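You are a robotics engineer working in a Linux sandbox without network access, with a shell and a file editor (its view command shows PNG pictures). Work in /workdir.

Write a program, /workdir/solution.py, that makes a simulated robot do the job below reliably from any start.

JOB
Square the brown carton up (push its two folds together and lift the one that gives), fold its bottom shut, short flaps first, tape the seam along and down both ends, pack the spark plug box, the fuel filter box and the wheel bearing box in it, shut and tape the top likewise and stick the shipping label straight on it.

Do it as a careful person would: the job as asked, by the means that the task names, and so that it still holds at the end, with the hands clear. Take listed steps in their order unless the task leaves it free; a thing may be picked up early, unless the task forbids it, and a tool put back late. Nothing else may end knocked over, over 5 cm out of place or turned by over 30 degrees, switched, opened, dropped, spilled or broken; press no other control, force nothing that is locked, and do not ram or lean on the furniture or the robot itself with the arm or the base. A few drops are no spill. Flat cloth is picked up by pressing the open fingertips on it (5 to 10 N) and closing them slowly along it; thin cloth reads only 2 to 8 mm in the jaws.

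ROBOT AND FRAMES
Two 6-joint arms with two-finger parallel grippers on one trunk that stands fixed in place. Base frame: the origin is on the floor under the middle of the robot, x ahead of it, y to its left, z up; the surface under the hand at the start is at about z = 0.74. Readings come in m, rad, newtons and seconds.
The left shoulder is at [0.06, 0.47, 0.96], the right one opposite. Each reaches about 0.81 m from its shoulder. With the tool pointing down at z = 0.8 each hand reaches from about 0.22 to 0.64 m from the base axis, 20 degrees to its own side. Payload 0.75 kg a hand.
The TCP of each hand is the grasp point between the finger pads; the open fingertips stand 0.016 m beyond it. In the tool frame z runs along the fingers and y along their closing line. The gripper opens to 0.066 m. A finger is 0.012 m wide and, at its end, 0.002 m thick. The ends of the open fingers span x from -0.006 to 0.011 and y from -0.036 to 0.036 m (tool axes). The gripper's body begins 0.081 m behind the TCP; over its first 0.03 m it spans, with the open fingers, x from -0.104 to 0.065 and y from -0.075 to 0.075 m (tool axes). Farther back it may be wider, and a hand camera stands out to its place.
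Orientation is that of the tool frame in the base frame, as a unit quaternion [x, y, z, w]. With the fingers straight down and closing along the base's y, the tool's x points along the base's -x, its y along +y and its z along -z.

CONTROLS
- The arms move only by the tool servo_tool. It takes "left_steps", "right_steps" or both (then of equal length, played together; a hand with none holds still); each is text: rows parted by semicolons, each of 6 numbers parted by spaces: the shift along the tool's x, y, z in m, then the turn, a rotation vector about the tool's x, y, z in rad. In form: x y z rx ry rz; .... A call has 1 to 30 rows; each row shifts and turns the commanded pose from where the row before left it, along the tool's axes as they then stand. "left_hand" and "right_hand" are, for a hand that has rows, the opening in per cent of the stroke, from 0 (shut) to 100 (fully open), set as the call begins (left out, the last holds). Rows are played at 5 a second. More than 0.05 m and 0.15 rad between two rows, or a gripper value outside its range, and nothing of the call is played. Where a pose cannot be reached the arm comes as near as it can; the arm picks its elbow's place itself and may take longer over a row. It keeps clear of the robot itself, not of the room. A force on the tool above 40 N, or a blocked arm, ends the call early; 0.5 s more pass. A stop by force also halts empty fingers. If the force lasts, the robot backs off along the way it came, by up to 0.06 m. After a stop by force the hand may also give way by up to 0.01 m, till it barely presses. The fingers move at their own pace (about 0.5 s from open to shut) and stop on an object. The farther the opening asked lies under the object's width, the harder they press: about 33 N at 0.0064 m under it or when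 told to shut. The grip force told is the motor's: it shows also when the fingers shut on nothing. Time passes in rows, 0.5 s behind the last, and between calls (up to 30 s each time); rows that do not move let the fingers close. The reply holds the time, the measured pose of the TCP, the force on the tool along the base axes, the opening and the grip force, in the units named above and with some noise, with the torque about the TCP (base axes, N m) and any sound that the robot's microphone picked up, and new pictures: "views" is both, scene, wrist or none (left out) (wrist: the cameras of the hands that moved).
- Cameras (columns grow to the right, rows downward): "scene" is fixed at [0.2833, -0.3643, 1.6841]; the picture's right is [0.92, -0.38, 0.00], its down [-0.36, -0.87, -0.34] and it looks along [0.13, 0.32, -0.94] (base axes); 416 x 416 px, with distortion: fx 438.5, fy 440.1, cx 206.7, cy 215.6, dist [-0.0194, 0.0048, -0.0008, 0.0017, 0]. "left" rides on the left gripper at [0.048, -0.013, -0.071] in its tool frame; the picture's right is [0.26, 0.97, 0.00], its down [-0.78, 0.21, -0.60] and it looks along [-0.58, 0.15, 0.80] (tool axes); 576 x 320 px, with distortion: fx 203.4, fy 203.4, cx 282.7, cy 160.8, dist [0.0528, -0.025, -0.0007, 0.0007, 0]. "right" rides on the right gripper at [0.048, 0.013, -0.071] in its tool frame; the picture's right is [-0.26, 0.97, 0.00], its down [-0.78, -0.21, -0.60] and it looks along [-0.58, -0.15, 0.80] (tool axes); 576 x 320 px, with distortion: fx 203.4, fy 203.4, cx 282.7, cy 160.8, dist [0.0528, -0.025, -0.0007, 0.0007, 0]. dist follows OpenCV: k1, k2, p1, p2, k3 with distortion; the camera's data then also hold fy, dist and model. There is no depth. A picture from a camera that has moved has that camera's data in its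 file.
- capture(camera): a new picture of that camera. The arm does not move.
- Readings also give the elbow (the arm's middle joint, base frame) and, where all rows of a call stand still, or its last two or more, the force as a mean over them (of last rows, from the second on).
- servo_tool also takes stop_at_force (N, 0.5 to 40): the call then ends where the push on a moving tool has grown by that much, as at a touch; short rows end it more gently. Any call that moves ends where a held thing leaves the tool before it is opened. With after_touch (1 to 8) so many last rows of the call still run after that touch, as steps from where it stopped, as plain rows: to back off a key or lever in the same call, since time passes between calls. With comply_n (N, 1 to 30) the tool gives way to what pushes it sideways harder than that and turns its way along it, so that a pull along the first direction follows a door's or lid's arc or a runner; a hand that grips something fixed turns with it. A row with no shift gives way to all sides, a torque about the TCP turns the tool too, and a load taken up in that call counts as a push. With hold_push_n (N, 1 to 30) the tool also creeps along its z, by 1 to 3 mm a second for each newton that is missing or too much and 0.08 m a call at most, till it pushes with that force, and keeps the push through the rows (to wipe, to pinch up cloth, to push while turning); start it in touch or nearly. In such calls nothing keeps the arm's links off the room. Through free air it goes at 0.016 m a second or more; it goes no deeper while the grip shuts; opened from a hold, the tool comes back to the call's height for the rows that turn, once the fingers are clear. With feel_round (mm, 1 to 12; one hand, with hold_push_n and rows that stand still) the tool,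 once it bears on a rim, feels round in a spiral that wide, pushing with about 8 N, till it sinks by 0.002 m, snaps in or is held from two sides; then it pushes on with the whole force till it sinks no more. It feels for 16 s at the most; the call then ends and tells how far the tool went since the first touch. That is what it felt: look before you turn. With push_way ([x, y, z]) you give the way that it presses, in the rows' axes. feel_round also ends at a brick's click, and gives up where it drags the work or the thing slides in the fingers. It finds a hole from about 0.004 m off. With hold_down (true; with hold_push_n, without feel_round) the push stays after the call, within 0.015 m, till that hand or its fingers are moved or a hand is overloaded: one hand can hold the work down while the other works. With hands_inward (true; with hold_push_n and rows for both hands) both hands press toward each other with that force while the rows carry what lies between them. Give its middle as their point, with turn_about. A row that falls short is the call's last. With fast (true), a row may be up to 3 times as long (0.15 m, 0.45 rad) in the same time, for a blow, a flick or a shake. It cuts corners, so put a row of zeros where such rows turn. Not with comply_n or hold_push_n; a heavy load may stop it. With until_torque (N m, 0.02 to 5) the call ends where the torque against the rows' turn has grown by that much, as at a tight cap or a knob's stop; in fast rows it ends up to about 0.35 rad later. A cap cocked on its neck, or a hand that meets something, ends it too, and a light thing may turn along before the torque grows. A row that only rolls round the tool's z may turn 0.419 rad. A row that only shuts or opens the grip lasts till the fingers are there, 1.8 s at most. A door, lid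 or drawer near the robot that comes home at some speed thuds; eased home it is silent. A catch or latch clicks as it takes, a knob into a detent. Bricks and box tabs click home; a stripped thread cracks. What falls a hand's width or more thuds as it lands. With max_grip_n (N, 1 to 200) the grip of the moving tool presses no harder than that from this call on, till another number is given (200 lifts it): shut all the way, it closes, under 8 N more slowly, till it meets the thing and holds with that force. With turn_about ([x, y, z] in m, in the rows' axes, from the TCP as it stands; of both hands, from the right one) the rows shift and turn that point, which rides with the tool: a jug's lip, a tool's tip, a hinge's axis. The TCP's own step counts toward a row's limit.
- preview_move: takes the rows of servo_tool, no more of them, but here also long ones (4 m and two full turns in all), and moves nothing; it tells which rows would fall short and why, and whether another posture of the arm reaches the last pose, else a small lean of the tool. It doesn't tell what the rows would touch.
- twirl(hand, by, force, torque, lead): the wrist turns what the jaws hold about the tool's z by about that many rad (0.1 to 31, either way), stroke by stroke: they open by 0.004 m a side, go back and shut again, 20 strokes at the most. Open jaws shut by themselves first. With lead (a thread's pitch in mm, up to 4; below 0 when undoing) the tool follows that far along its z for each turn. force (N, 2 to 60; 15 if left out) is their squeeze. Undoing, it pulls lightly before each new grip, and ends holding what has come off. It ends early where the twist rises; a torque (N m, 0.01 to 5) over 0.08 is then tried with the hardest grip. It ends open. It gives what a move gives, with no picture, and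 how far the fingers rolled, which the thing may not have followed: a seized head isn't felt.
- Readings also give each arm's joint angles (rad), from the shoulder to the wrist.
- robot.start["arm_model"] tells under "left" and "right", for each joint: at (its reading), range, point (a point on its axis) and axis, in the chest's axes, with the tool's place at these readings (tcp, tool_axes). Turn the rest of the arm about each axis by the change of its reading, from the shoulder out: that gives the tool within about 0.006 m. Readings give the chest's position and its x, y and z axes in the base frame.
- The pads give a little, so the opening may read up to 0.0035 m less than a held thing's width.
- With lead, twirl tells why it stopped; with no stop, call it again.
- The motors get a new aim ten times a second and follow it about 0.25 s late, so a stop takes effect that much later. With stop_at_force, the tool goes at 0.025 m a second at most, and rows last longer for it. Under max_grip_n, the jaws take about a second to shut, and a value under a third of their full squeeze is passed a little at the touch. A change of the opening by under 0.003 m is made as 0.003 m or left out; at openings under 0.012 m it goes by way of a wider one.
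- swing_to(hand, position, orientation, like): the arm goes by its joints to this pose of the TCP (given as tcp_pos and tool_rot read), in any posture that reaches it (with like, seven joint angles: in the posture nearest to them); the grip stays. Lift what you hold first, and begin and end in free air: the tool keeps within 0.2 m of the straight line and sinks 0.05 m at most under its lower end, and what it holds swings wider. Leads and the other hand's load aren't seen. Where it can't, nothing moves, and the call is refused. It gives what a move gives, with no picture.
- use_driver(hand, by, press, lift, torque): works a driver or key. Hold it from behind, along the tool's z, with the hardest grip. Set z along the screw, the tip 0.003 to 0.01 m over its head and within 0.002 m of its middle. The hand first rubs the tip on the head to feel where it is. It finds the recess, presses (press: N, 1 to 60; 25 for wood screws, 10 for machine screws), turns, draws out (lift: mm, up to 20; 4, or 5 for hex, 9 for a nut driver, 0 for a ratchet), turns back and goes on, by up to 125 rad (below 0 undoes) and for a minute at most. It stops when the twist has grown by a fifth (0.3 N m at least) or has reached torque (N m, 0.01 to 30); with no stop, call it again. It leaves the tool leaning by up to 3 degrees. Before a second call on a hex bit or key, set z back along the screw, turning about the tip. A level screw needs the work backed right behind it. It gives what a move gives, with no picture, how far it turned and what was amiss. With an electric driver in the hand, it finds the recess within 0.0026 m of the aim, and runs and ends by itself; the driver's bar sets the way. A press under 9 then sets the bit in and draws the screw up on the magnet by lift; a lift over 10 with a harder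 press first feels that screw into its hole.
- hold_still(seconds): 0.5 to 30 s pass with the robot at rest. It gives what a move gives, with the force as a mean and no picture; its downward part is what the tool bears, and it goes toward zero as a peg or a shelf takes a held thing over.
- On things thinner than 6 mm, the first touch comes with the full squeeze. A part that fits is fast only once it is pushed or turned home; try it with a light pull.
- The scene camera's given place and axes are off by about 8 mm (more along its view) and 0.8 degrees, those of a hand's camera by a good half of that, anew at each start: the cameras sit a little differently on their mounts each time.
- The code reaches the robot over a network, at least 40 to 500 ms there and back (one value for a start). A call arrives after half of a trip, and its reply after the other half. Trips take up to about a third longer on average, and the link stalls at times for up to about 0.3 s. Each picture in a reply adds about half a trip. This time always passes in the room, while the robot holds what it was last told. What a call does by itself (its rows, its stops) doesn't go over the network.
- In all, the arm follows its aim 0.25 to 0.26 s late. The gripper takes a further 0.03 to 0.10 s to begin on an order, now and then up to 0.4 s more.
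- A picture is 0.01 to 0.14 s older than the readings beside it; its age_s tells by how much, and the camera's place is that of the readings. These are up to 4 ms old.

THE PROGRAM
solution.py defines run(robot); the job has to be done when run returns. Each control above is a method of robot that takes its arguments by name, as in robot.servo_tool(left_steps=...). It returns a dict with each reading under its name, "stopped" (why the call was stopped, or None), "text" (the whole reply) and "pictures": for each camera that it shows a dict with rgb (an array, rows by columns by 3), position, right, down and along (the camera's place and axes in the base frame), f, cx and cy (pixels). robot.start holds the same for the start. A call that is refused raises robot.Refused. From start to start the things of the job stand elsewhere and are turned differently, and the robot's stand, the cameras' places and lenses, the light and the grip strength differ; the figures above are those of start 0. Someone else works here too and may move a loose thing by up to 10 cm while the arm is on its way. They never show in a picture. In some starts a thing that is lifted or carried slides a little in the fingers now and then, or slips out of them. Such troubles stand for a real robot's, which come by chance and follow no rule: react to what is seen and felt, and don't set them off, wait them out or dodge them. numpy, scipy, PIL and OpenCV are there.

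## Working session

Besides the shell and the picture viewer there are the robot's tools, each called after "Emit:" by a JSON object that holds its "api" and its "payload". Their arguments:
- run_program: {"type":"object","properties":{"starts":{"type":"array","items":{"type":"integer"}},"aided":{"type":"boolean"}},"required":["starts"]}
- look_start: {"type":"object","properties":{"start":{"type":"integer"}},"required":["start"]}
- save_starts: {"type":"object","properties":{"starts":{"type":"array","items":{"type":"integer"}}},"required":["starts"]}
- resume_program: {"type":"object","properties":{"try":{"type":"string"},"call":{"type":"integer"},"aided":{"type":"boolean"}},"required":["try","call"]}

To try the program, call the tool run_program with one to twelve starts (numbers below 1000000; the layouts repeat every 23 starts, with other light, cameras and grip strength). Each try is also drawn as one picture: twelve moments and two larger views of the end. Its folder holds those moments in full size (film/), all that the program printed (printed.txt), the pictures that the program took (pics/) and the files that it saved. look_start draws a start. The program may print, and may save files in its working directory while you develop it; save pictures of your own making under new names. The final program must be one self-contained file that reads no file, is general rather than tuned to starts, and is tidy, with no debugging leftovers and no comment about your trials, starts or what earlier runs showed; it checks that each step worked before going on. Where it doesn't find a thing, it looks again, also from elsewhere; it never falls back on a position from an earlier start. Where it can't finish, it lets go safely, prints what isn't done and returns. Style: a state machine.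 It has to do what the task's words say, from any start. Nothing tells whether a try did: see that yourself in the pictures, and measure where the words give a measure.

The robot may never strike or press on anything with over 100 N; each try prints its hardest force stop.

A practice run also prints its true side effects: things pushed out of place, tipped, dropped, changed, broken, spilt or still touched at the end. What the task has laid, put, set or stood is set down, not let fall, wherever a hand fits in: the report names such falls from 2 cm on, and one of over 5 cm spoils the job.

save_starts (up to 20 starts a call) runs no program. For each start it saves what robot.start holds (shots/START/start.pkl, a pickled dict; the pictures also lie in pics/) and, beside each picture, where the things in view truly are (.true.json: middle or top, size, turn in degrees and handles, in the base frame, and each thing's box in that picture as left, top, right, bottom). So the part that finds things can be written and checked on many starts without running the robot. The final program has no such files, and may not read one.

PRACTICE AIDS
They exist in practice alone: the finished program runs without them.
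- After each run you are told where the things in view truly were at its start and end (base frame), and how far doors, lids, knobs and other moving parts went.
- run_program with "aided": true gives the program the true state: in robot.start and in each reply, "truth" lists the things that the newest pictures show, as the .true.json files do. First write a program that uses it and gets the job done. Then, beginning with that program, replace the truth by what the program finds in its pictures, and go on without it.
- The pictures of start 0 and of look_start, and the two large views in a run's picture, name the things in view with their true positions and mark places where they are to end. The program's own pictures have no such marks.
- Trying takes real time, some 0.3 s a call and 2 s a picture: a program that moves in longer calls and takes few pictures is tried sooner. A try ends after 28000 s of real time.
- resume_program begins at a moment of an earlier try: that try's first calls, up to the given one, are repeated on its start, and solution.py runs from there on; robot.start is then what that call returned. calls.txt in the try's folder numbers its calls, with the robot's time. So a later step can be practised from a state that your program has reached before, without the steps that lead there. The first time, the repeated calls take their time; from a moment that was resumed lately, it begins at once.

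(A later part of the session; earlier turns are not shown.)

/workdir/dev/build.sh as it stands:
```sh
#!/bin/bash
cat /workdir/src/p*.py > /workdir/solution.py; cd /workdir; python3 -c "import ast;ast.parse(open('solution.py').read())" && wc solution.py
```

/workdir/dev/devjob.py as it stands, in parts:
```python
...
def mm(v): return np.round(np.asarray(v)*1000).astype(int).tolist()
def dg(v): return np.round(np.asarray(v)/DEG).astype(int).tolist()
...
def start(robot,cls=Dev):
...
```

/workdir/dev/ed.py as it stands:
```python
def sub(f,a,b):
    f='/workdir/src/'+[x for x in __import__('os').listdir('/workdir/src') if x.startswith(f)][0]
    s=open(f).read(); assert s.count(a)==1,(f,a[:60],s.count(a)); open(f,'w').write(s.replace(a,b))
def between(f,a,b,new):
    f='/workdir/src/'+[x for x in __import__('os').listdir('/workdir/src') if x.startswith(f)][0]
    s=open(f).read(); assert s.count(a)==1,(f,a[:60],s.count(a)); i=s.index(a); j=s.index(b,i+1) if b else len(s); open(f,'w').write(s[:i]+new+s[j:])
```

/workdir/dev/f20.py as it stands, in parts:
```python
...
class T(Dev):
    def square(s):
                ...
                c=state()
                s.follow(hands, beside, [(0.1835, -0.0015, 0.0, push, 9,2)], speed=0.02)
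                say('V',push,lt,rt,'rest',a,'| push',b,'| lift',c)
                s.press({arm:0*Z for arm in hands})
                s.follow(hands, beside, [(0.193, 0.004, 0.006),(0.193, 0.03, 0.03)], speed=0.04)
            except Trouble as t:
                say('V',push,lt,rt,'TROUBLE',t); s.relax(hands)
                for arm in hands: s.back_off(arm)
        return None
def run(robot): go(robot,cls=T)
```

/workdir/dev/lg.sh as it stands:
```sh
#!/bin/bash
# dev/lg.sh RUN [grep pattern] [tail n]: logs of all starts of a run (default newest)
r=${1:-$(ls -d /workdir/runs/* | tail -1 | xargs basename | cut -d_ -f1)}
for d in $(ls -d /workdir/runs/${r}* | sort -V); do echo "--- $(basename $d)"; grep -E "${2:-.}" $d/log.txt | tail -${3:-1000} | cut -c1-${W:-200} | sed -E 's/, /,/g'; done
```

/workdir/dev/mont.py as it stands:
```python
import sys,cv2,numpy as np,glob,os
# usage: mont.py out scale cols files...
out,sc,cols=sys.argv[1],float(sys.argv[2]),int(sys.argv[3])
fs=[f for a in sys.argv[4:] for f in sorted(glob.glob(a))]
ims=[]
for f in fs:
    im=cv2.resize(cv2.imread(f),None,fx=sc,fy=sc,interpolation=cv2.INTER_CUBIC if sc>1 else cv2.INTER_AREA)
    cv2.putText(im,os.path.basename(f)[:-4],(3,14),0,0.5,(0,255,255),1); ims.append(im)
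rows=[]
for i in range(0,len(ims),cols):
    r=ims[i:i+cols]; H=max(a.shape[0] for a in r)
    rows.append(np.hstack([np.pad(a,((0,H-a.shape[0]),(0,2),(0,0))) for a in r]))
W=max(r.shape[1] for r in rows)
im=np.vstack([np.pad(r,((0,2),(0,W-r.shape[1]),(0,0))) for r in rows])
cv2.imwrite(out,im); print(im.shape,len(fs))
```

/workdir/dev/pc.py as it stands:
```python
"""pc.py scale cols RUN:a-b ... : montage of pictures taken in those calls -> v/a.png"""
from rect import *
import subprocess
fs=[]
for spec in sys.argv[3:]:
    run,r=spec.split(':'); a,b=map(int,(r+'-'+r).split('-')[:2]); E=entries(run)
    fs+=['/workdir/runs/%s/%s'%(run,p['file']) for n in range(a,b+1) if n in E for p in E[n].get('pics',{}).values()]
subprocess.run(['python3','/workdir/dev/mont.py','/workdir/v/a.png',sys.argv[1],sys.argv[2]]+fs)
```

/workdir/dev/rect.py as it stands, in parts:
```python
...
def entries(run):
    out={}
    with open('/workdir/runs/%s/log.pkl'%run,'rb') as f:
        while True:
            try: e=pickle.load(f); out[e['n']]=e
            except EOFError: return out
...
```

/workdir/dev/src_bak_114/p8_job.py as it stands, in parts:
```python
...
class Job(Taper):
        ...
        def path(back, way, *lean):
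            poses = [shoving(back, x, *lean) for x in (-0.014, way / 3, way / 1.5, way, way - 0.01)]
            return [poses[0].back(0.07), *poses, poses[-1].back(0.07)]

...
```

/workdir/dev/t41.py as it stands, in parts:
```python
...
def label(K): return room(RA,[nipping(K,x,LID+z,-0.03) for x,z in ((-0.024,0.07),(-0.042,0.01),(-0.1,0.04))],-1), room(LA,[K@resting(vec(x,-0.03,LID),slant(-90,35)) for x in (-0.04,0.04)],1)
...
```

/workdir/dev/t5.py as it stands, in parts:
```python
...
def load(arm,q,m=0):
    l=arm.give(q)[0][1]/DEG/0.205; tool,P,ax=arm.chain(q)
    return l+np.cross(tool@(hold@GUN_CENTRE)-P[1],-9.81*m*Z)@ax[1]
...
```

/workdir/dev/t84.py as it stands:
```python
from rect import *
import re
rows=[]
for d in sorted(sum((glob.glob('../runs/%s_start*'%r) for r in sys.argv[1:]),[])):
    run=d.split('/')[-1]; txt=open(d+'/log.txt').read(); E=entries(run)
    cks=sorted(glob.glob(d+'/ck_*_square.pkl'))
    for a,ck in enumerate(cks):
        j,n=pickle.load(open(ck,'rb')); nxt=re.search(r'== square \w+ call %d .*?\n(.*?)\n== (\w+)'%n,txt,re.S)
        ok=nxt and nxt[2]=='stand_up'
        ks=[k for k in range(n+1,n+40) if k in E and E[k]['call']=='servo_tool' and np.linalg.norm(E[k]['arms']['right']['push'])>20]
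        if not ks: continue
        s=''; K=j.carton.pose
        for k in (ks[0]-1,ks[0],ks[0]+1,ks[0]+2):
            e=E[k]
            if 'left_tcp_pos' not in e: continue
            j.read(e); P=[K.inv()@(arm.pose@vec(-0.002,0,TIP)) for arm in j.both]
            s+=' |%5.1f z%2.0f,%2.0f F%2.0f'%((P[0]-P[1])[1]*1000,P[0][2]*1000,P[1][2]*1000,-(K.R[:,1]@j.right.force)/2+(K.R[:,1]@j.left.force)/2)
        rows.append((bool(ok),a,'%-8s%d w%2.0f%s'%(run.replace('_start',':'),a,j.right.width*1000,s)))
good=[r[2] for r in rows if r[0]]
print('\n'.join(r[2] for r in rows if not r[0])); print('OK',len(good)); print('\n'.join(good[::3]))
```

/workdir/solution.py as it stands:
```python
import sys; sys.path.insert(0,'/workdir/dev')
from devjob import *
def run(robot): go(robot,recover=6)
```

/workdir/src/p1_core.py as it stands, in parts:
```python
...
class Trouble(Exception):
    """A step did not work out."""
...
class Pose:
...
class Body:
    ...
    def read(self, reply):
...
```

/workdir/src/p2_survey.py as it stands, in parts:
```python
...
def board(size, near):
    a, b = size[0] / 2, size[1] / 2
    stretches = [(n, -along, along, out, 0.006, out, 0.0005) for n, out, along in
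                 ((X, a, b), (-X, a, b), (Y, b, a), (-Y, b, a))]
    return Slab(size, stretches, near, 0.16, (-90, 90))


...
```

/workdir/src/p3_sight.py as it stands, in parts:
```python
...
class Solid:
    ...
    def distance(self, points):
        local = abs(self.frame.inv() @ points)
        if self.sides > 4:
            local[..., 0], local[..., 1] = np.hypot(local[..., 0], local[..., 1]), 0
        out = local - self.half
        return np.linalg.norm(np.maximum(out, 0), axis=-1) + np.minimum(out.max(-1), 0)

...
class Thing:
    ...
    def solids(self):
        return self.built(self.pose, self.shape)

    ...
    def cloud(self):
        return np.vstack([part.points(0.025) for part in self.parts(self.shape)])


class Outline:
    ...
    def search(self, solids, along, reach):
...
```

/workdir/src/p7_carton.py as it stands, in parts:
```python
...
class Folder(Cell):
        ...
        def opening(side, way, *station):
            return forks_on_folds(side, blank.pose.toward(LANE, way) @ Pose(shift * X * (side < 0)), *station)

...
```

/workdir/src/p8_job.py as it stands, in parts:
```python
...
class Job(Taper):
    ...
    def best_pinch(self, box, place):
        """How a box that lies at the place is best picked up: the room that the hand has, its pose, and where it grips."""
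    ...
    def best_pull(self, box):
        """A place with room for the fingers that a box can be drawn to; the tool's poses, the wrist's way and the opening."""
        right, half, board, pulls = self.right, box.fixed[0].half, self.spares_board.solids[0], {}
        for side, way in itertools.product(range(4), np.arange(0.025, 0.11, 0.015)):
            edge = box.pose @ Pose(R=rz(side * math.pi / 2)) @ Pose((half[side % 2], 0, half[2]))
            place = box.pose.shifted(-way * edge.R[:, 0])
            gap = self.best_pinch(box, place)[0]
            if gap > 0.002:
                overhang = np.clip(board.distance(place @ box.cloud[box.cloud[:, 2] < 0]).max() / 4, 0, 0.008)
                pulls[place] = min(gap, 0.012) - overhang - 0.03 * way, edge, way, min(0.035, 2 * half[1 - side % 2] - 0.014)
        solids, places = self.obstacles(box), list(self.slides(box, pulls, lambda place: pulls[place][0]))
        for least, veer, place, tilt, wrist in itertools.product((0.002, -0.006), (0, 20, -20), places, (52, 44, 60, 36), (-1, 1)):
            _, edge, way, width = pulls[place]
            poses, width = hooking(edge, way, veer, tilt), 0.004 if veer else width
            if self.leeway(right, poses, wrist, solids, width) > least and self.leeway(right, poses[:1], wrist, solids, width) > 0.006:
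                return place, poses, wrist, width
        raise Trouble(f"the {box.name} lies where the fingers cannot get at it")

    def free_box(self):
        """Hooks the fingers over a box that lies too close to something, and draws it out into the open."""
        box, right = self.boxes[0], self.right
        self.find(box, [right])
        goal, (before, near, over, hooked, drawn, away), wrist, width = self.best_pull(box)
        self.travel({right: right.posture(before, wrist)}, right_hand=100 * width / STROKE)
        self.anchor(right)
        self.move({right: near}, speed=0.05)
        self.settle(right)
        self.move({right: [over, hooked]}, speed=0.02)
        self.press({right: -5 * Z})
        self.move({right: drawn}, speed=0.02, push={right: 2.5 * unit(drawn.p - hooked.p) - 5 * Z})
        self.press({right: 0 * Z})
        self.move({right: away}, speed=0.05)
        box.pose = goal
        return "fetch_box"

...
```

```bash
cd /workdir; dev/lg.sh 126 "TROUBLE|thud|exp the (fing|fold|carton did)" | cut -c1-170; grep -v "stops so" runs/126_start28/log.txt | tail -32 | cut -c1-170; ls runs/126_start28 | grep ck_ | tail -8
```

```text
--- 126_start26
--- 126_start28
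TROUBLE fetch_box top call 333 there is no room for the fingers beside the fuel filter box ['p8_job.py",line 264,in fetch_box','p5_cell.py",line 208,in approach','p8_job.
TROUBLE free_box top call 352 the fuel filter box lies where the fingers cannot get at it ['p8_job.py",line 297,in free_box','p8_job.py",line 291,in best_pull']
TROUBLE free_box top call 371 the fuel filter box lies where the fingers cannot get at it ['p8_job.py",line 297,in free_box','p8_job.py",line 291,in best_pull']
TROUBLE free_box top call 390 the fuel filter box lies where the fingers cannot get at it ['p8_job.py",line 297,in free_box','p8_job.py",line 291,in best_pull']
TROUBLE free_box top call 408 the fuel filter box lies where the fingers cannot get at it ['p8_job.py",line 297,in free_box','p8_job.py",line 291,in best_pull']
--- 126_start74
--- 126_start94
--- 126_start102
--- 126_start109
--- 126_start119
TROUBLE fetch_box top call 345 the move was stopped: stopped in row 4 (right hand): the held thing left the tool; the commanded pose is now the measured one ['p8_job.py",
--- 126_start135
--- 126_start141
TROUBLE square bottom call 64 the flat carton was lifted as a whole ['p7_carton.py",line 135,in square']
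--- 126_start143
 63 exp the carton did not ope: l[-3,2,-6] F[5,0,-8] r[0,1,2] F[-2,-4,-5]
--- 126_start153
--- 126_start157
TROUBLE square bottom call 85 the move was stopped: stopped in row 18 (left hand): the force on the tool passed its limit at 40 N (the readings are from after the stop); 
 345 fit wheel  ok v2 0.89/97 d1,0.2 [417, -236, 758] h-87.4 TRUE [416, -240, 758] y-88
 348 fit fuel f ok v2 0.71/102 d7,1.0 [485, -286, 763] h-88.9 TRUE [484, -291, 763] y-90
== free_box top call 349 t512
 352 fit fuel f ok v2 0.69/89 d0,0.4 [484, -286, 763] h-88.5 TRUE [484, -291, 763] y-90
TROUBLE free_box top call 352 the fuel filter box lies where the fingers cannot get at it ['p8_job.py", line 297, in free_box', 'p8_job.py", line 291, in best_pull']
TRUE [344, 18, 792] h20.3 s2.3 Bb90 Bt-63 Ft-63 Lb90
== fetch_box top call 361 t526
 364 fit wheel  ok v2 0.78/120 d0,0.9 [416, -236, 758] h-88.3 TRUE [416, -240, 758] y-88
 367 fit fuel f ok v2 0.72/98 d1,0.3 [485, -286, 763] h-88.2 TRUE [484, -291, 763] y-90
== free_box top call 368 t532
 371 fit fuel f ok v2 0.68/95 d0,0.0 [484, -286, 763] h-88.3 TRUE [484, -291, 763] y-90
TROUBLE free_box top call 371 the fuel filter box lies where the fingers cannot get at it ['p8_job.py", line 297, in free_box', 'p8_job.py", line 291, in best_pull']
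TRUE [344, 18, 792] h20.3 s2.3 Bb90 Bt-63 Lb90 Rb90
== fetch_box top call 380 t546
 383 fit wheel  ok v2 0.86/121 d0,0.3 [416, -236, 758] h-87.9 TRUE [416, -240, 758] y-88
 386 fit fuel f ok v2 0.73/93 d0,0.0 [485, -286, 763] h-88.3 TRUE [484, -291, 763] y-90
== free_box top call 387 t552
 390 fit fuel f ok v2 0.71/97 d0,0.1 [485, -286, 763] h-88.3 TRUE [484, -291, 763] y-90
TROUBLE free_box top call 390 the fuel filter box lies where the fingers cannot get at it ['p8_job.py", line 297, in free_box', 'p8_job.py", line 291, in best_pull']
TRUE [344, 18, 792] h20.4 s2.5 Bb90 Bt-63 Lb90 Rb90
== fetch_box top call 398 t562
 401 fit wheel  ok v2 0.83/120 d0,0.1 [416, -236, 758] h-87.9 TRUE [416, -240, 758] y-88
 404 fit fuel f ok v2 0.73/93 d0,0.1 [485, -286, 763] h-88.2 TRUE [484, -291, 763] y-90
== free_box top call 405 t568
 408 fit fuel f ok v2 0.67/98 d0,0.2 [484, -286, 763] h-88.5 TRUE [484, -291, 763] y-90
TROUBLE free_box top call 408 the fuel filter box lies where the fingers cannot get at it ['p8_job.py", line 297, in free_box', 'p8_job.py", line 291, in best_pull']
TRUE [344, 18, 792] h20.4 s2.5 Bb90 Bt-63 Lb90 Rb90
== fetch_box top call 416 t579
 419 fit wheel  ok v2 0.81/122 d0,0.2 [416, -236, 758] h-88.0 TRUE [416, -240, 758] y-88
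 422 fit fuel f ok v2 0.69/90 d0,0.2 [485, -286, 763] h-88.3 TRUE [484, -291, 763] y-90
== free_box top call 423 t585
END t590 wall 691 calls 424 undone 4
ck_368_free_box.pkl
ck_380_fetch_box.pkl
ck_387_free_box.pkl
ck_398_fetch_box.pkl
ck_405_free_box.pkl
ck_416_fetch_box.pkl
ck_423_free_box.pkl
ck_index.txt
```

```bash
cd /workdir/dev; grep -v "stops so" ../runs/126_start28/log.txt | grep -B8 -A6 "TROUBLE fetch_box" | cut -c1-150; python3 pc.py 1 3 126_start28:346-348 ; ls ../runs/126_start28 | grep box; cat t7*.py 2>/dev/null | grep -l best_pull t*.py; grep -l best_pull *.py
```

```text
 312 gauge [1, 1, -3] [-0.1, -1.6, -0.7] [] TRUE [-2, -4, 0] yaw-1 tilt1
 322 fit carton ok v3 0.89/321 d0,0.1 [342, 22, 792] h20.5 [2, 3, 1, -61, -62] TRUE [344, 18, 792] h20.4 s2.2 Bb90 Bt-63 Fb90 Ft-63 Lb90
== place top call 323 t483
== fetch_box top call 323 t483
 326 fit fuel f ok v2 0.68/60 d1,2.9 [416, -345, 763] h-84.7 TRUE [415, -351, 763] y-88
 330 fit fuel f NO v2 0.00/117 d17,1.1 [432, -342, 763] h-85.8 TRUE [484, -291, 763] y-90
 333 fit fuel f NO v2 0.00/161 d9,0.3 [407, -349, 763] h-85.0 TRUE [484, -291, 763] y-90
 333 fit fuel f ok v2 0.57/47 d8,1.9 [492, -287, 763] h-89.9 TRUE [484, -291, 763] y-90
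TROUBLE fetch_box top call 333 there is no room for the fingers beside the fuel filter box ['p8_job.py", line 264, in fetch_box', 'p5_cell.py", line 2
TRUE [344, 18, 792] h20.4 s2.2 Bt-63 Fb90 Ft-63
== fetch_box top call 342 t505
 345 fit wheel  ok v2 0.89/97 d1,0.2 [417, -236, 758] h-87.4 TRUE [416, -240, 758] y-88
 348 fit fuel f ok v2 0.71/102 d7,1.0 [485, -286, 763] h-88.9 TRUE [484, -291, 763] y-90
== free_box top call 349 t512
 352 fit fuel f ok v2 0.69/89 d0,0.4 [484, -286, 763] h-88.5 TRUE [484, -291, 763] y-90
(418, 996, 3) 2
ck_289_fetch_box.pkl
ck_323_fetch_box.pkl
ck_342_fetch_box.pkl
ck_349_free_box.pkl
ck_361_fetch_box.pkl
ck_368_free_box.pkl
ck_380_fetch_box.pkl
ck_387_free_box.pkl
ck_398_fetch_box.pkl
ck_405_free_box.pkl
ck_416_fetch_box.pkl
ck_423_free_box.pkl
t74.py
f15.py
t74.py
```

View /workdir/v/a.png

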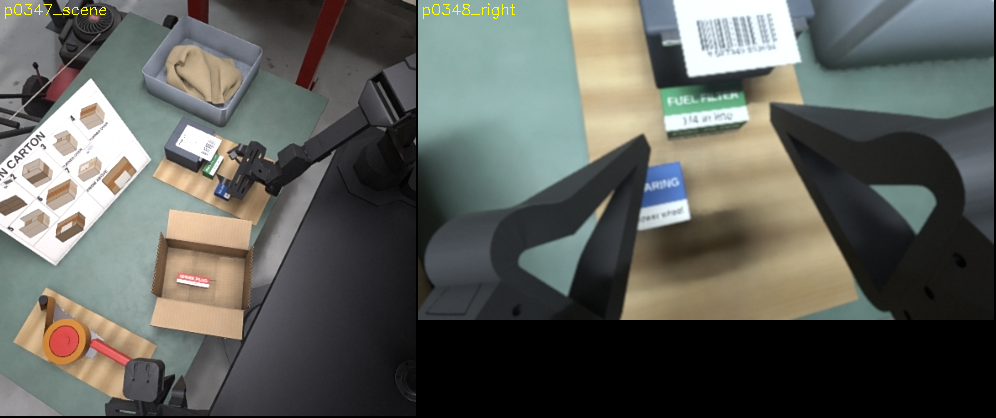

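```bash
cd /workdir/dev; cat t74.py; cat f15.py | head -30
```

```text
"""coverage of free_box plans over random displacements"""
from rect import *
def best_pull(j,box):
    place,P,wrist,w=j.best_pull(box); r=j.right; r.width=w
    if j.route(r,r.ik(P[0],wrist),True) is None: raise Trouble('NO ROUTE')
    return place,(wrist,round(math.acos(-P[0].R[2,2])/DEG),int(w<0.005),mm(j.leeway(r,P,wrist,j.obstacles(box),w)))
rng=np.random.default_rng(int(sys.argv[1])); tot=Counter()
for run in sys.argv[2:]:
  for which in (0,1,2):
    f=sorted(glob.glob('/workdir/runs/%s/ck_*_fetch_box.pkl'%run))[0]; j,n=pickle.load(open(f,'rb'))
    F=j.feeder.pose; j.things.remove(j.feeder); j.feeder=make_feeder(F); j.things.append(j.feeder)
    for b in j.boxes[:which]: j.things.remove(b)
    box=j.boxes[which]; home=box.pose; board=j.spares_board.solids[0]; k=0
    real=j.feeder.solids[:1]+[s for b in j.boxes[which+1:] for s in b.solids]
    while k<14:
        a=rng.uniform(0,6.28); P=Pose(home.p+rng.uniform(0.05,0.1)*vec(math.cos(a),math.sin(a),0),rz(rng.uniform(-.2,.2))@home.R)
        if min(s.distance(P@box.cloud).min() for s in real)<0.005 or board.distance(P@box.cloud[box.cloud[:,2]<0]).max()>0.025: continue
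        k+=1; box.pose=P; tot['all']+=1
        g=j.best_pinch(box,P)[0]
        if g>=0: continue
        tot['cramped']+=1; t0=time.time()
        try: pl,w=best_pull(j,box); A='pull %s w%s'%(mm(F.R.T@(pl.p-P.p))[:2],w); tot['pull']+=1
        except Trouble as e: A='nopull %s'%e
        t1=time.time()
        try: pl=P; B='push %s'%mm(F.R.T@(pl.p-P.p))[:2]; tot['push']+=1
        except Trouble: B='nopush'
        tot['none']+=A[0]=='n' and B[0]=='n'
        if A[0]=='n' or w[2] or w[3]<2: print(run[4:],box.name[:5],mm(F.inv()@P.p)[:2],'gap',round(g*1000),'fd',round(1000*real[0].distance(P@box.cloud).min()),A,'|',B,'%.1f %.1f'%(t1-t0,time.time()-t1),flush=True)
print(dict(tot))
from devjob import *
def shoving(back, way, tilt, roll, spin):
    R = rx(roll * DEG) @ slant(0, tilt) @ rz(spin * DEG)
    return back @ corner_at(vec(way - abs(X @ R) @ (0.006, 0.007, 0), 0, 0.014), R)
class T(Dev):
    def shove(s,box,way):
        r=s.right; s.find(box,[r],swing=1.5); n=np.linalg.norm(way); half=box.fixed[0].half
        side=round(math.atan2(*(way@box.pose.R)[1::-1])/DEG/90)*90%360
        back=box.pose@Pose(R=rz(side*DEG))@Pose((-half[side//90%2],0,-half[2]))
        P=[shoving(back,x,25,0,0) for x in (-0.012,n,n-0.01)]
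        s.travel({r:r.posture(P[0].back(0.07),1)},right_hand=21); s.anchor(r); s.move({r:P[0]},speed=0.05); s.settle(r); s.move({r:P[1:]},speed=0.03); s.move({r:P[2].back(0.07)})
        box.pose=box.pose.shifted(way); say('goal',mm(box.pose.p)); s.find(box,[r],swing=1.5)
    def best_pull(s,box):
        r=super().best_pull(box); say('pull',mm(r[0].p-box.pose.p),'z',np.round(r[1][0].R[:,2],2),r[2:]); return r
    def fetch_box(s):
        if not getattr(s,'shoved',0):
            s.things.remove(s.feeder); s.feeder=make_feeder(s.feeder.pose); s.things.append(s.feeder)
        if GAP and len(s.boxes)==2 and not getattr(s,"shoved",0):
            s.shoved=1; green=s.boxes[0]; F=s.feeder.pose; loc=lambda b:F.inv()@b.pose.p
            s.shove(green,F.R@X*(-0.051-0.018-GAP-loc(green)[0]))
        return super().fetch_box()
GAP=0
def run(robot): go(robot,lambda s:s.state=='fold_short',recover=1,cls=T)
```

```bash
cd /workdir/dev; python3 - <<'E'
from ed import *
sub('p8','''        """A place with room for the fingers that a box can be drawn to; the tool's poses, the wrist's way and the opening."""''',
'''        """A place with room for the fingers that a box can be drawn to; the tool's poses, the wrist's way and the opening; or None."""''')
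sub('p8','''        raise Trouble(f"the {box.name} lies where the fingers cannot get at it")
''','''        return None
''')
sub('p8','''        goal, (before, near, over, hooked, drawn, away), wrist, width = self.best_pull(box)
''','''        pull = self.best_pull(box)
        if pull is None:
            self.boxes = [*self.boxes[1:], box]   # taking another box first may make room
            raise Trouble(f"the {box.name} lies where the fingers cannot get at it")
        goal, (before, near, over, hooked, drawn, away), wrist, width = pull
''')
E
cat > t85.py <<'E'
"""coverage of free_box plans over random displacements, with and without the other boxes"""
from rect import *
rng=np.random.default_rng(int(sys.argv[1])); tot=Counter()
for run in sys.argv[2:]:
  for which in (0,1,2):
    f=sorted(glob.glob('/workdir/runs/%s/ck_*_fetch_box.pkl'%run))[0]; j,n=pickle.load(open(f,'rb'))
    F=j.feeder.pose
    for b in j.boxes[:which]: j.things.remove(b)
    box=j.boxes[which]; home=box.pose; board=j.spares_board.solids[0]; k=0; others=j.boxes[which+1:]
    real=j.feeder.solids[:1]+[s for b in others for s in b.solids]
    while k<25:
        a=rng.uniform(0,6.28); P=Pose(home.p+rng.uniform(0.05,0.1)*vec(math.cos(a),math.sin(a),0),rz(rng.uniform(-.2,.2))@home.R)
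        if min(s.distance(P@box.cloud).min() for s in real)<0.005 or board.distance(P@box.cloud[box.cloud[:,2]<0]).max()>0.025: continue
        k+=1; box.pose=P; tot['all']+=1
        g=j.best_pinch(box,P)[0]
        if g>=0: continue
        tot['cramped']+=1
        if j.best_pull(box): continue
        tot['nopull']+=1; keep=j.things; j.things=[t for t in keep if t not in others]
        ok=j.best_pinch(box,P)[0]>=0 or j.best_pull(box); j.things=keep
        tot['never']+=not ok
        print(run[4:],box.name[:5],mm(F.inv()@P.p)[:2],'gap',round(g*1000),'fd',round(1000*real[0].distance(P@box.cloud).min()),'alone',bool(ok),flush=True)
print(dict(tot))
E
(timeout 550 python3 t85.py 1 126_start28 126_start26 126_start94 126_start119 > /tmp/a1.txt 2>&1 &  timeout 550 python3 t85.py 2 126_start102 126_start153 126_start157 126_start135 > /tmp/a2.txt 2>&1; wait); cat /tmp/a1.txt /tmp/a2.txt
```

```text
start28 fuel  [-98, 10] gap -7 fd 24 alone True
start28 fuel  [-72, -70] gap -15 fd 5 alone False
start26 fuel  [-93, 24] gap -7 fd 22 alone True
start94 fuel  [-113, -77] gap -6 fd 47 alone False
start119 fuel  [-115, 9] gap -7 fd 44 alone True
{'all': 300, 'cramped': 58, 'nopull': 5, 'never': 2}
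start102 fuel  [-91, -25] gap -7 fd 18 alone False
start102 fuel  [-85, 13] gap -8 fd 11 alone True
start102 fuel  [-112, -78] gap -10 fd 45 alone False
start153 fuel  [-89, 12] gap -7 fd 19 alone True
start153 fuel  [-95, 12] gap -7 fd 21 alone True
start157 fuel  [-93, 20] gap -7 fd 23 alone True
start157 fuel  [-81, 28] gap -8 fd 9 alone True
{'all': 300, 'cramped': 65, 'nopull': 7, 'never': 2}
```

```bash
cd /workdir/dev; grep -v "stops so" ../runs/126_start157/log.txt | sed -n 2,22p | cut -c1-260; python3 - <<'E'
from rect import *
E=entries('126_start157')
for k in range(76,87):
    e=E.get(k)
    if e and 'left_tcp_pos' in e: print(k,e['call'],mm(e['left_tcp_pos']),np.round(e['left_ft_force']),np.round(e['arms']['left']['push']),dg(np.delete(e['left_joint angles'],2)),'|',np.round(e['right_ft_force']))
E
python3 t84.py 126 | cut -c1-150
```

```text
== make_room bottom call 44 t52
 53 fit flat c ok v3 0.69/144 d1,1.8 [400, 29, 740] h5.8 
 64 fit flat c ok v3 0.82/234 d3,1.6 [417, 24, 740] h-1.6 TRUE [419, 101, 742] y-92
== make_room bottom call 65 t89
== square bottom call 65 t89
 74 fit flat c ok v3 0.70/186 d3,0.9 [420, 23, 740] h-2.5 TRUE [419, 101, 742] y-92
  #85 stopped in row 18 (left hand): the force on the tool passed its limit at 40 N (the readings are from after the stop); the commanded pose is now the measured one
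TROUBLE square bottom call 85 the move was stopped: stopped in row 18 (left hand): the force on the tool passed its limit at 40 N (the readings are from after the stop); the commanded pose is now the measured one ['p7_carton.py", line 132, in square', 'p1_core
TRUE [422, 6, 853] h-2.2 s5.9  rise84/0
== find_carton bottom call 94 t129
== stand_up bottom call 99 t134
 108 fit carton ok v3 0.79/294 d2,0.6 [424, 14, 850] h-2.2 [-10, 0, 0, 0, 0] TRUE [422, 17, 851] h-2.6 s11.0  rise79/-0
 120 fit carton ok v3 0.87/594 d3,0.3 [372, 36, 865] h34.3 [1, -1, 1, -1, 2] TRUE [370, 39, 866] h34.3 s-1.0 
== place bottom call 121 t167
== splay bottom call 121 t167
 128 fit carton ok v3 0.71/327 d2,0.1 [371, 38, 865] h34.4 [0, 0, 1, 1, 0] TRUE [370, 39, 866] h34.3 s-1.0 
 139 fit carton ok v3 0.87/596 d3,1.4 [373, 35, 865] h35.8 [-2, -2, 2, -19, -23] TRUE [370, 38, 866] h36.1 s2.5 Bb-21 Fb-21
== place bottom call 140 t190
== fold_short bottom call 140 t190
 146 fit carton ok v3 0.84/401 d1,0.2 [372, 34, 865] h36.0 [-3, 1, 0, -19, -23] TRUE [370, 38, 866] h36.1 s2.5 Bb-21 Fb-21
 160 fit carton ok v3 0.83/548 d2,1.4 [370, 33, 865] h37.4 [-1, 86, 89, -19, -21] TRUE [368, 36, 866] h36.5 s-0.0 Bb-21 Fb-21 Lb89 Rb88
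76 servo_tool [423, 224, 771] [-8.  5.  3.] [0. 0. 0.] [30, 32, 104, 13, 40, -79] | [2. 2. 3.]
77 servo_tool [423, 222, 758] [-6.  4.  3.] [0. 0. 0.] [31, 34, 103, 13, 38, -79] | [-9. -8.  7.]
78 servo_tool [423, 222, 755] [ 3. -1.  7.] [-0. -0. -7.] [31, 34, 103, 13, 38, -79] | [-8. -8.  7.]
79 servo_tool [421, 218, 755] [-7.  6.  4.] [ 0.  0. -4.] [31, 35, 103, 13, 38, -78] | [-11. -15.  13.]
80 servo_tool [423, 216, 755] [-4. 24.  9.] [ -1. -19. -11.] [31, 35, 102, 13, 38, -78] | [ -4. -24.  -2.]
81 servo_tool [423, 215, 755] [-2. 24. 10.] [ -1. -19. -11.] [32, 35, 102, 13, 38, -78] | [ -3. -22.  -6.]
82 servo_tool [419, 218, 755] [ 9.  0. -5.] [-0. -7. -6.] [29, 34, 105, 21, 36, -87] | [-1. -8. -5.]
83 servo_tool [415, 202, 790] [ 5. -1. -8.] [-0. -3.  0.] [28, 30, 107, 36, 39, -99] | [-5. -7. -4.]
84 servo_tool [414, 68, 895] [-10.  12.   3.] [-0. -4.  0.] [34, 28, 97, 67, 45, -109] | [12.  5. -1.]
85 servo_tool [423, 94, 975] [-2.  3.  3.] [-0. -1.  0.] [39, 21, 81, 23, 61, -65] | [ 7.  6. -6.]

OK 1
126:141 1 w66 |373.1 z 1, 1 F11 |371.7 z 1, 1 F32 |369.9 z 1,18 F29 |349.8 z 2,78 F 5
```

```bash
cd /workdir; dev/build.sh; python3 - <<'E'
import ast,re,collections
src=open('solution.py').read(); t=ast.parse(src)
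names=collections.Counter()
for n in ast.walk(t):
    if isinstance(n,ast.Name) and isinstance(n.ctx,ast.Load): names[n.id]+=1
    if isinstance(n,ast.Attribute) and isinstance(n.ctx,ast.Load): names[n.attr]+=1
    if isinstance(n,ast.Constant) and isinstance(n.value,str): names[n.value]+=1
for n in ast.walk(t):
    d=[]
    if isinstance(n,(ast.FunctionDef,ast.ClassDef)): d=[n.name]
    if isinstance(n,ast.Name) and isinstance(n.ctx,ast.Store): d=[n.id]
    if isinstance(n,ast.Attribute) and isinstance(n.ctx,ast.Store): d=[n.attr]
    if isinstance(n,(ast.Import,ast.ImportFrom)): d=[a.asname or a.name for a in n.names]
    for x in d:
        if not names[x] and x!='_' and not x.startswith('__'): print('unused',x,n.lineno)
# unused locals / params
for f in ast.walk(t):
    if isinstance(f,ast.FunctionDef):
        loads={n.id for n in ast.walk(f) if isinstance(n,ast.Name) and isinstance(n.ctx,ast.Load)}
        for x in [a.arg for a in f.args.args]+[n.id for n in ast.walk(f) if isinstance(n,ast.Name) and isinstance(n.ctx,ast.Store)]:
            if x not in loads and x not in('_','self'): print('local',f.name,x)
# defaults never overridden
print(collections.Counter(min(len(l)//10*10,150) for l in src.splitlines() if len(l)>=110))
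E
grep -n "shares\|survey(" dev/*.py | head -20; cat dev/load.py; cat dev/ed.py
```

```text
  2299  14480 115396 solution.py
unused on_level 316
local parts shape
Counter({110: 92, 120: 50, 130: 10, 140: 2})
dev/e2.py:5:    st.slabs,V,sh=survey(b); say([s.place for s in st.slabs],sh.sum(0)); say(L.errors*1000,R.errors*1000,b.scene_errors*1000)
dev/e40.py:5:    slabs,V,sh=survey(b); st.slabs=slabs; say([s.place for s in slabs],sh.sum(0),b.casts); mark(b,st,'cal')
import glob,pickle,json,time,os,sys
for _f in sorted(glob.glob('/workdir/src/p*.py')): exec(compile(open(_f).read(),_f,'exec'))
np.set_printoptions(precision=4,suppress=True,linewidth=170)
def readlog(d):
    out=[]
    with open(d+'/log.pkl','rb') as f:
        while True:
            try: e=pickle.load(f); out.append({**(out[-1] if out else {}),**e})
            except EOFError: return out
class Fake:
    class Refused(Exception): pass
    def __init__(s,start): s.start=start
def logviews(d,body=None):
    L=readlog(d); body=body or Body(Fake(L[0])); V=[]
    for e in L:
        body.read(e)
        if 'arms' in e:
            for h,a in e['arms'].items(): body.arms[h].errors=a['errors']
            body.scene_errors=e['scene_errors']
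        for c,p in e['pics'].items():
            v=View({**p,'rgb':cv2.imread(d+'/'+p['file'])[...,::-1].copy()},body.arms.get(c),body.casts[c]); v.file=p['file']; v.e=e
            v.pose=v.placed(body.scene_errors if v.arm is None else v.arm.errors); V.append(v)
    return body,V
def sub(f,a,b):
    f='/workdir/src/'+[x for x in __import__('os').listdir('/workdir/src') if x.startswith(f)][0]
    s=open(f).read(); assert s.count(a)==1,(f,a[:60],s.count(a)); open(f,'w').write(s.replace(a,b))
def between(f,a,b,new):
    f='/workdir/src/'+[x for x in __import__('os').listdir('/workdir/src') if x.startswith(f)][0]
    s=open(f).read(); assert s.count(a)==1,(f,a[:60],s.count(a)); i=s.index(a); j=s.index(b,i+1) if b else len(s); open(f,'w').write(s[:i]+new+s[j:])
```

```bash
cd /workdir; python3 - <<'E'
import glob,json
for s in range(23):
    T={}
    for f in glob.glob('shots/%d/pics/*.true.json'%s):
        d=json.load(open(f)); d=d if isinstance(d,list) else d.get('things',d)
        for t in d: T[t['name']]=t
    def g(n):
        t=T.get(n)
        if not t: return ' '*18
        c=t.get('centre') or t.get('middle') or t.get('top'); return '%4.0f %4.0f %5.0f   '%(c[0]*1000,c[1]*1000,t.get('yaw',0))
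    print('%2d'%s,g('brown carton back wall'),g('tape gun board'),g('red tape gun'),g('spares board'),g('carton leaflet'),[ (k,[round(x*1000) for x in v['centre']]) for k,v in T.items() if 'tub' in k or 'bin' in k or 'tote' in k])
E
cat dev/dry2.sh; wc dev/dry2.py; sed -n 1,80p dev/dry2.py
```

```text
 0  481  -62     0                        501  325     0     460 -298   -89                       []
 1  382  -84     0                                           408 -322   -91                       []
 2  460  -31     0                        551  339     1     491 -282   -91                       []
 3  413  -65     0                                           417 -334   -95                       []
 4  463  -45     0                        407  333     2     423 -320   -88                       []
 5  429  -66     0                        536  320     3     463 -294   -88                       []
 6  427  -45     0                        485  375     5     489 -274   -89                       []
 7  481  -51     0                        590  318     0     463 -275   -88                       []
 8  431  -72     0                                           387 -370  -176                       []
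 9  473  -62     0                        533  348    -7     463 -279   -88                       []
10  476  -75     0     492  308   -89     491  308     1     490 -336   -92                       []
11  422  -32     0                                           428 -268   -86                       []
12  427  -37     0                                           410 -281   -88                       []
13  421  -56     0                                           476 -281   -92                       []
14  450  -63     0                                           472 -294   -92                       []
15  485  -73     0                                           484 -276   -86                       []
16  483  -50     0                                           485 -272   -90                       []
17  450  -49     0                                           481 -289   -88                       []
18  373  -42     0                                           418 -285   -88                       []
19  403  -43     0                                                                                []
20  465  -45     0                                           480 -295   -90                       []
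21  465  -45     0                                           480 -295   -90                       []
22  465  -45     0                                           480 -295   -90                       []
#!/bin/bash
cd /workdir; python3 dev/dryjob.py 0 2 4 6 7 > v/d1.txt 2>&1 & python3 dev/dryjob.py 8 9 10 15 18 > v/d2.txt 2>&1; wait; cat v/d1.txt v/d2.txt | grep -E "${1:-.}"wc: dev/dry2.py: No such file or directory
sed: can't read dev/dry2.py: No such file or directory
```

```bash
cd /workdir; cat dev/dryjob.py; cat dev/dry.py | head -80
```

```text
"""python3 dev/dryjob.py starts... : kinematic dry run of the whole job with a collision audit"""
import sys; sys.path.insert(0,'/workdir/dev')
import load, traceback
from load import *
WD=pickle.load(open('/workdir/dev/worlds.pkl','rb'))
def line(): return [f.lineno for f in traceback.extract_stack() if 'p7' in f.filename or 'p8' in f.filename or 'p9' in f.filename][0]
PIV=float(os.environ.get("PIV",5))
if os.environ.get('TOP'): x,y,h=map(float,os.environ['TOP'].split(',')); WORK['top']=flat(x,y,h*DEG,TABLE)
if os.environ.get('PACK'): x,y,h=map(float,os.environ['PACK'].split(',')); WORK['packing']=flat(x,y,h*DEG,TABLE)
OFF=[float(v) for v in os.environ.get('OFF','0,0,0').split(',')]
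load.refine=lambda t,*a:(0,0)
class Robot:
    class Refused(Exception): pass
class Dry(Machine):
    def call(s,control,**kw):
        s.t+=0.8+0.2*max([kw[k].count(';')+1 for k in kw if k.endswith('_steps')] or [0])+kw.get('seconds',0)
        for h,a in s.arms.items():
            a.q=a.goal.copy()
            if h+'_hand' in kw: a.width=kw[h+'_hand']*STROKE/100
        s.heard+=['rip']
        if s.state=='fetch_gun' and kw.get('left_hand')==0: s.left.width=0.022
        if s.state=='fetch_box' and kw.get('right_hand')==0: s.right.width=SPARES[s.boxes[0].name][0][1]
        return {}
    def look(s,camera): s.pics+=1; s.t+=0.3
    def fit(s,t,v): return True
    def tape_in(s,v): return np.ones(len(SEAM))
    def whiteness(s,v,p): return 1.0
    def gauge(s,arm,*sp):
        if arm is s.left: arm.held.hold=about(0.01*Z,ry(-PIV*DEG))@GUN_GRIP.inv(); arm.held.pose=arm.pose@arm.held.hold
    def play(s,joints,push=None,**o):
        for a,Q in joints.items():
            w=o.get(a.name+'_hand'); 
            for t in s.things:
                if t.hold: continue
                if t.name in ('carton','flat carton') and s.state in ('square','stand_up','lay_down','place','make_room') and not s.free: continue
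                D=s.clearance(a,Q,t.solids); d=D.min(); k=(s.state+s.end[0],a.name[0],t.name+'*'*s.free)
                if d<s.audit.get(k,0.025 if t.name=='stand' else 0.012): s.audit[k]=d; s.where[k]=(Q[D.argmin()].copy(),a.width,line())
            r=min(min(*(q-a.LIMITS[:,0]),*(a.LIMITS[:,1]-q)) for q in Q); k=(s.state+s.end[0],a.name[0],'room')
            if r/DEG/1000<s.audit.get(k,0.008): s.audit[k]=r/DEG/1000
            b=min(abs(q[4]) for q in Q)/DEG; k=(s.state+s.end[0],a.name[0],'q4')
            if not s.free and b/1000<s.audit.get(k,0.018): s.audit[k]=b/1000
            b=min(q[2] for q in Q)/DEG-11.2; k=(s.state+s.end[0],a.name[0],'bend')
            if b/1000<s.audit.get(k,0.04): s.audit[k]=b/1000
        d=s.apart(joints).min(); k=(s.state+s.end[0],'','apart')
        if d<s.audit.get(k,0.02): s.audit[k]=d; s.where[k]=(0,0,line())
        Job.play(s,joints,push,**o)
    def stand_up(s):
        r=Job.stand_up(s)
        if s.end=='top': K=s.carton.pose; s.carton.pose=Pose(K.p+(OFF[0],OFF[1],0),rz(OFF[2]*DEG)@K.R)
        return r
    def astray(s,leeway): return Job.astray(s,leeway*(3 if s.bench is WORK['packing'] and not os.environ.get('REPLACE') else 1))
    def sweep(s,*a,**k): s.free=1; Job.sweep(s,*a,**k); s.free=0
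def world(n):
    b,st,_=pickle.load(open('/workdir/runs/077_start%d/cal.pkl'%n,'rb')); e=readlog('/workdir/runs/077_start%d'%n)[-1]; r=Robot(); r.start=e
    j=Dry(r); j.t=j.pics=j.free=0; j.audit={}; j.where={}; w=WD[n]
    for h,a in j.arms.items(): a.errors=b.arms[h].errors; a.seat=b.arms[h].seat; a.q=REST.copy(); j.reset(a)
    load.survey=lambda body:(st.slabs,[],0)
    def spot(t,*a):
        t.pose=Pose(*w[{'spark plug box':'red','fuel filter box':'green','wheel bearing box':'blue'}.get(t.name,t.name)]); return True
    j.spot=spot; return j
def dry(n):
    j=world(n); j.state='take_stock'; t0=time.time(); seq=[]
    try:
        while j.state and len(seq)<60 and (j.state,j.end)!=(os.environ.get('STOP'),'top'):
            seq.append(j.state); j.state=getattr(j,j.state)()
    except Trouble as e: print(n,'TROUBLE',j.state,j.end,e,[l.strip() for l in traceback.format_exc().splitlines() if 'p7' in l or 'p8' in l][-1][-40:])
    return j,seq,time.time()-t0
if __name__=='__main__':
    A={}
    for n in map(int,sys.argv[1:]):
        j,seq,t=dry(n); print('%d: t%.0f p%d d%d nip%s'%(n,j.t,j.pics,seq.count('make_room')-1,j.nip),end='; ')
        for k,d in j.audit.items():
            if d<A.get(k,(1,))[0] and not (k[2] in ('carton','tape gu','tape gun','label') and abs(d)<0.0025 and k[0][:4] in ('spla','fold','tape','retu','stic','fetc')): A[k]=(d,'%d%s'%(n,'@%d'%j.where[k][2] if k in j.where else ''))
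    o={}; print()
    for (s,a,t),(d,n) in A.items(): o.setdefault(s,[]).append('%s:%s %.0f(%s)'%(a,t[:7],d*1000,n))
    for s in o: print(s,'; '.join(o[s]))
"""python3 dev/dry.py eN : kinematic dry run (joints follow their goals, pictures are blank)"""
import sys,os,importlib,re; sys.path.insert(0,'/workdir/dev')
import harness
from harness import *
name=sys.argv[1]; src=open('/workdir/dev/%s.py'%name).read(); ck=re.search(r"begin\(robot,'([^']*)'",src).group(1)
b,st,n=pickle.load(open('/workdir/runs/'+ck+'.pkl','rb')); Lg=readlog('/workdir/runs/'+ck.split('/')[0]); last=[e for e in Lg if e['n']<=n][-1]
T={}
for e in Lg:
    if e['n']<=n: T.update({t['name']:t for t in e.get('truth') or []})
PIC={}
for d in ('007_start20',):
    for e in readlog('/workdir/runs/'+d):
        for c,p in e['pics'].items(): PIC[c]=(p,e)
class Dry:
    class Refused(Exception): pass
    def __init__(s): s.start={k:v for k,v in last.items() if k not in('pics','arms')}; s.start['text']=''; s.start['truth']=list(T.values()); s.t=0
    def __getattr__(s,name):
        def f(**kw):
            r=dict(s.start); body=BODY[0]
            for h,a in body.arms.items():
                r[h+'_joint angles']=np.insert(a.goal,2,0).tolist()
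                if h+'_hand' in kw: s.start[h+'_grip_width']=r[h+'_grip_width']=kw[h+'_hand']*STROKE/100
            s.t+=0.8+0.2*max([kw[k].count(';')+1 for k in kw if k.endswith('_steps')] or [0]); r['clock']=s.t
            if name=='capture':
                c=kw['camera']; p,e=PIC[c]; p=dict(p,rgb=np.zeros((8,8,3),np.uint8))
                if c!='scene':
                    a=body.arms[c]; M=a.chain(a.goal)[0]@a.chain(np.delete(e[c+'_joint angles'],2))[0].inv()
                    p['position']=M@p['position']
                    for k in ('right','down','along'): p[k]=M.R@p[k]
                r['pictures']={c:p}
            return r
        return f
BODY=[]; _b=harness.begin
def begin(robot,ck=None):
    b,st=_b(robot,ck); BODY.append(b); return b,st
harness.begin=begin
os.makedirs('/tmp/dry',exist_ok=True); os.chdir('/tmp/dry')
importlib.import_module(name).run(Dry())
t=open('log.txt').read().splitlines(); print('\n'.join(x[:150] for x in t if not re.match(r'\d+ |     roller',x)))
```

```bash
cd /workdir; python3 - <<'E'
import glob,pickle,sys,re
sys.path.insert(0,'dev')
from rect import *
seen={}
for f in sorted(glob.glob('/workdir/runs/1*_start*/ck_044_make_room.pkl')):
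    s=int(re.search(r'start(\d+)',f)[1])%23
    try: seen[s]=pickle.load(open(f,'rb'))[0]
    except Exception as e: pass
for s,j in sorted(seen.items()):
    g=lambda P:'%4.0f %4.0f %5.0f | '%(P.p[0]*1000,P.p[1]*1000,P.yaw/DEG)
    B=[t for t in j.things if t.name=='board']; Lf=[t for t in j.things if t.name=='leaflet'][0]
    print('%2d'%s,g(j.carton.pose),g(B[0].pose),g(j.gun.pose),g(B[1].pose),g(j.label.pose),g(Lf.pose))
E
```

```text
 0  469   18     8 |   498  330     0 |   639  279    -0 |   463 -292     2 |   543 -308     2 |   674  -13     6 | 
 1  387  -12    -3 |   453  306     5 |   597  267     5 |   407 -324    -1 |   486 -345    -1 |   634 -132    -4 | 
 2  461   43    -2 |   553  336     1 |   694  287     1 |   489 -283    -1 |   568 -304    -1 |   688  -17    -1 | 
 3  397    5    12 |   486  302     1 |   627  253     0 |   417 -336    -5 |   495 -362    -5 |   631  -87     1 | 
 4  440   21    22 |   418  329     1 |   560  280     1 |   424 -322     1 |   504 -340     1 |   646  -70     0 | 
 5  423   11     2 |   536  321     3 |   680  278     3 |   460 -291     2 |   540 -308     2 |   696  -16    -9 | 
 6  453   25   -16 |   494  371     4 |   638  331     4 |   494 -275     1 |   573 -293     1 |   698  -40     1 | 
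 7  474   30     6 |   591  325     1 |   732  275     0 |   468 -268     3 |   548 -284     3 |   696  -72     3 | 
 8  438    7    -7 |   460  332    -4 |   598  271    -4 |   386 -365   -86 |   372 -446   -86 |   694  -88    -3 | 
 9  476   15    -6 |   530  349    -7 |   663  280    -7 |   459 -277     2 |   539 -294     2 |   688  -79     6 | 
10  457    0    15 |   491  310     2 |   633  263     1 |   494 -332    -2 |   573 -353    -2 |   697   -4     3 | 
11  408   37     6 |   477  352    -5 |   612  288    -5 |   420 -273     3 |   501 -287     4 |   639  -60     1 | 
12  418   37     6 |   519  350    10 |   666  326    10 |   409 -281     2 |   489 -298     2 |   636  -79    -5 | 
13  429   21    -5 |   583  342     6 |   728  306     6 |   479 -277    -3 |   557 -300    -2 |   692  -64    -3 | 
14  455    9    -6 |   495  350    -0 |   635  298    -0 |   470 -296    -2 |   549 -317    -1 |   694  -64    -5 | 
15  486    4     1 |   537  341    13 |   685  323    13 |   488 -273     4 |   568 -288     3 |   693  -36     0 | 
16  483   26    -2 |   480  329    -4 |   616  268    -4 |   484 -271     0 |   563 -290     0 |   694  -98    -1 | 
17  442   28     5 |   531  343     9 |   678  316     9 |   482 -285     2 |   562 -301     3 |   683  -51     2 | 
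18  392   31   -12 |   506  344     2 |   648  298     2 |   422 -285     3 |   502 -300     3 |   643  -36     3 | 
19  399   29     4 |   559  340     9 |   705  311     9 |   431 -285    -1 |   510 -306    -1 |   645  -22     4 | 
20  463   33     0 |   476  342     0 |   618  292     0 |   481 -291     0 |   561 -310     1 |   688  -25     0 | 
22  459   29    -0 |   477  338    -0 |   617  286    -1 |   473 -295    -0 |   553 -315    -0 |   683  -32    -0 | 
```

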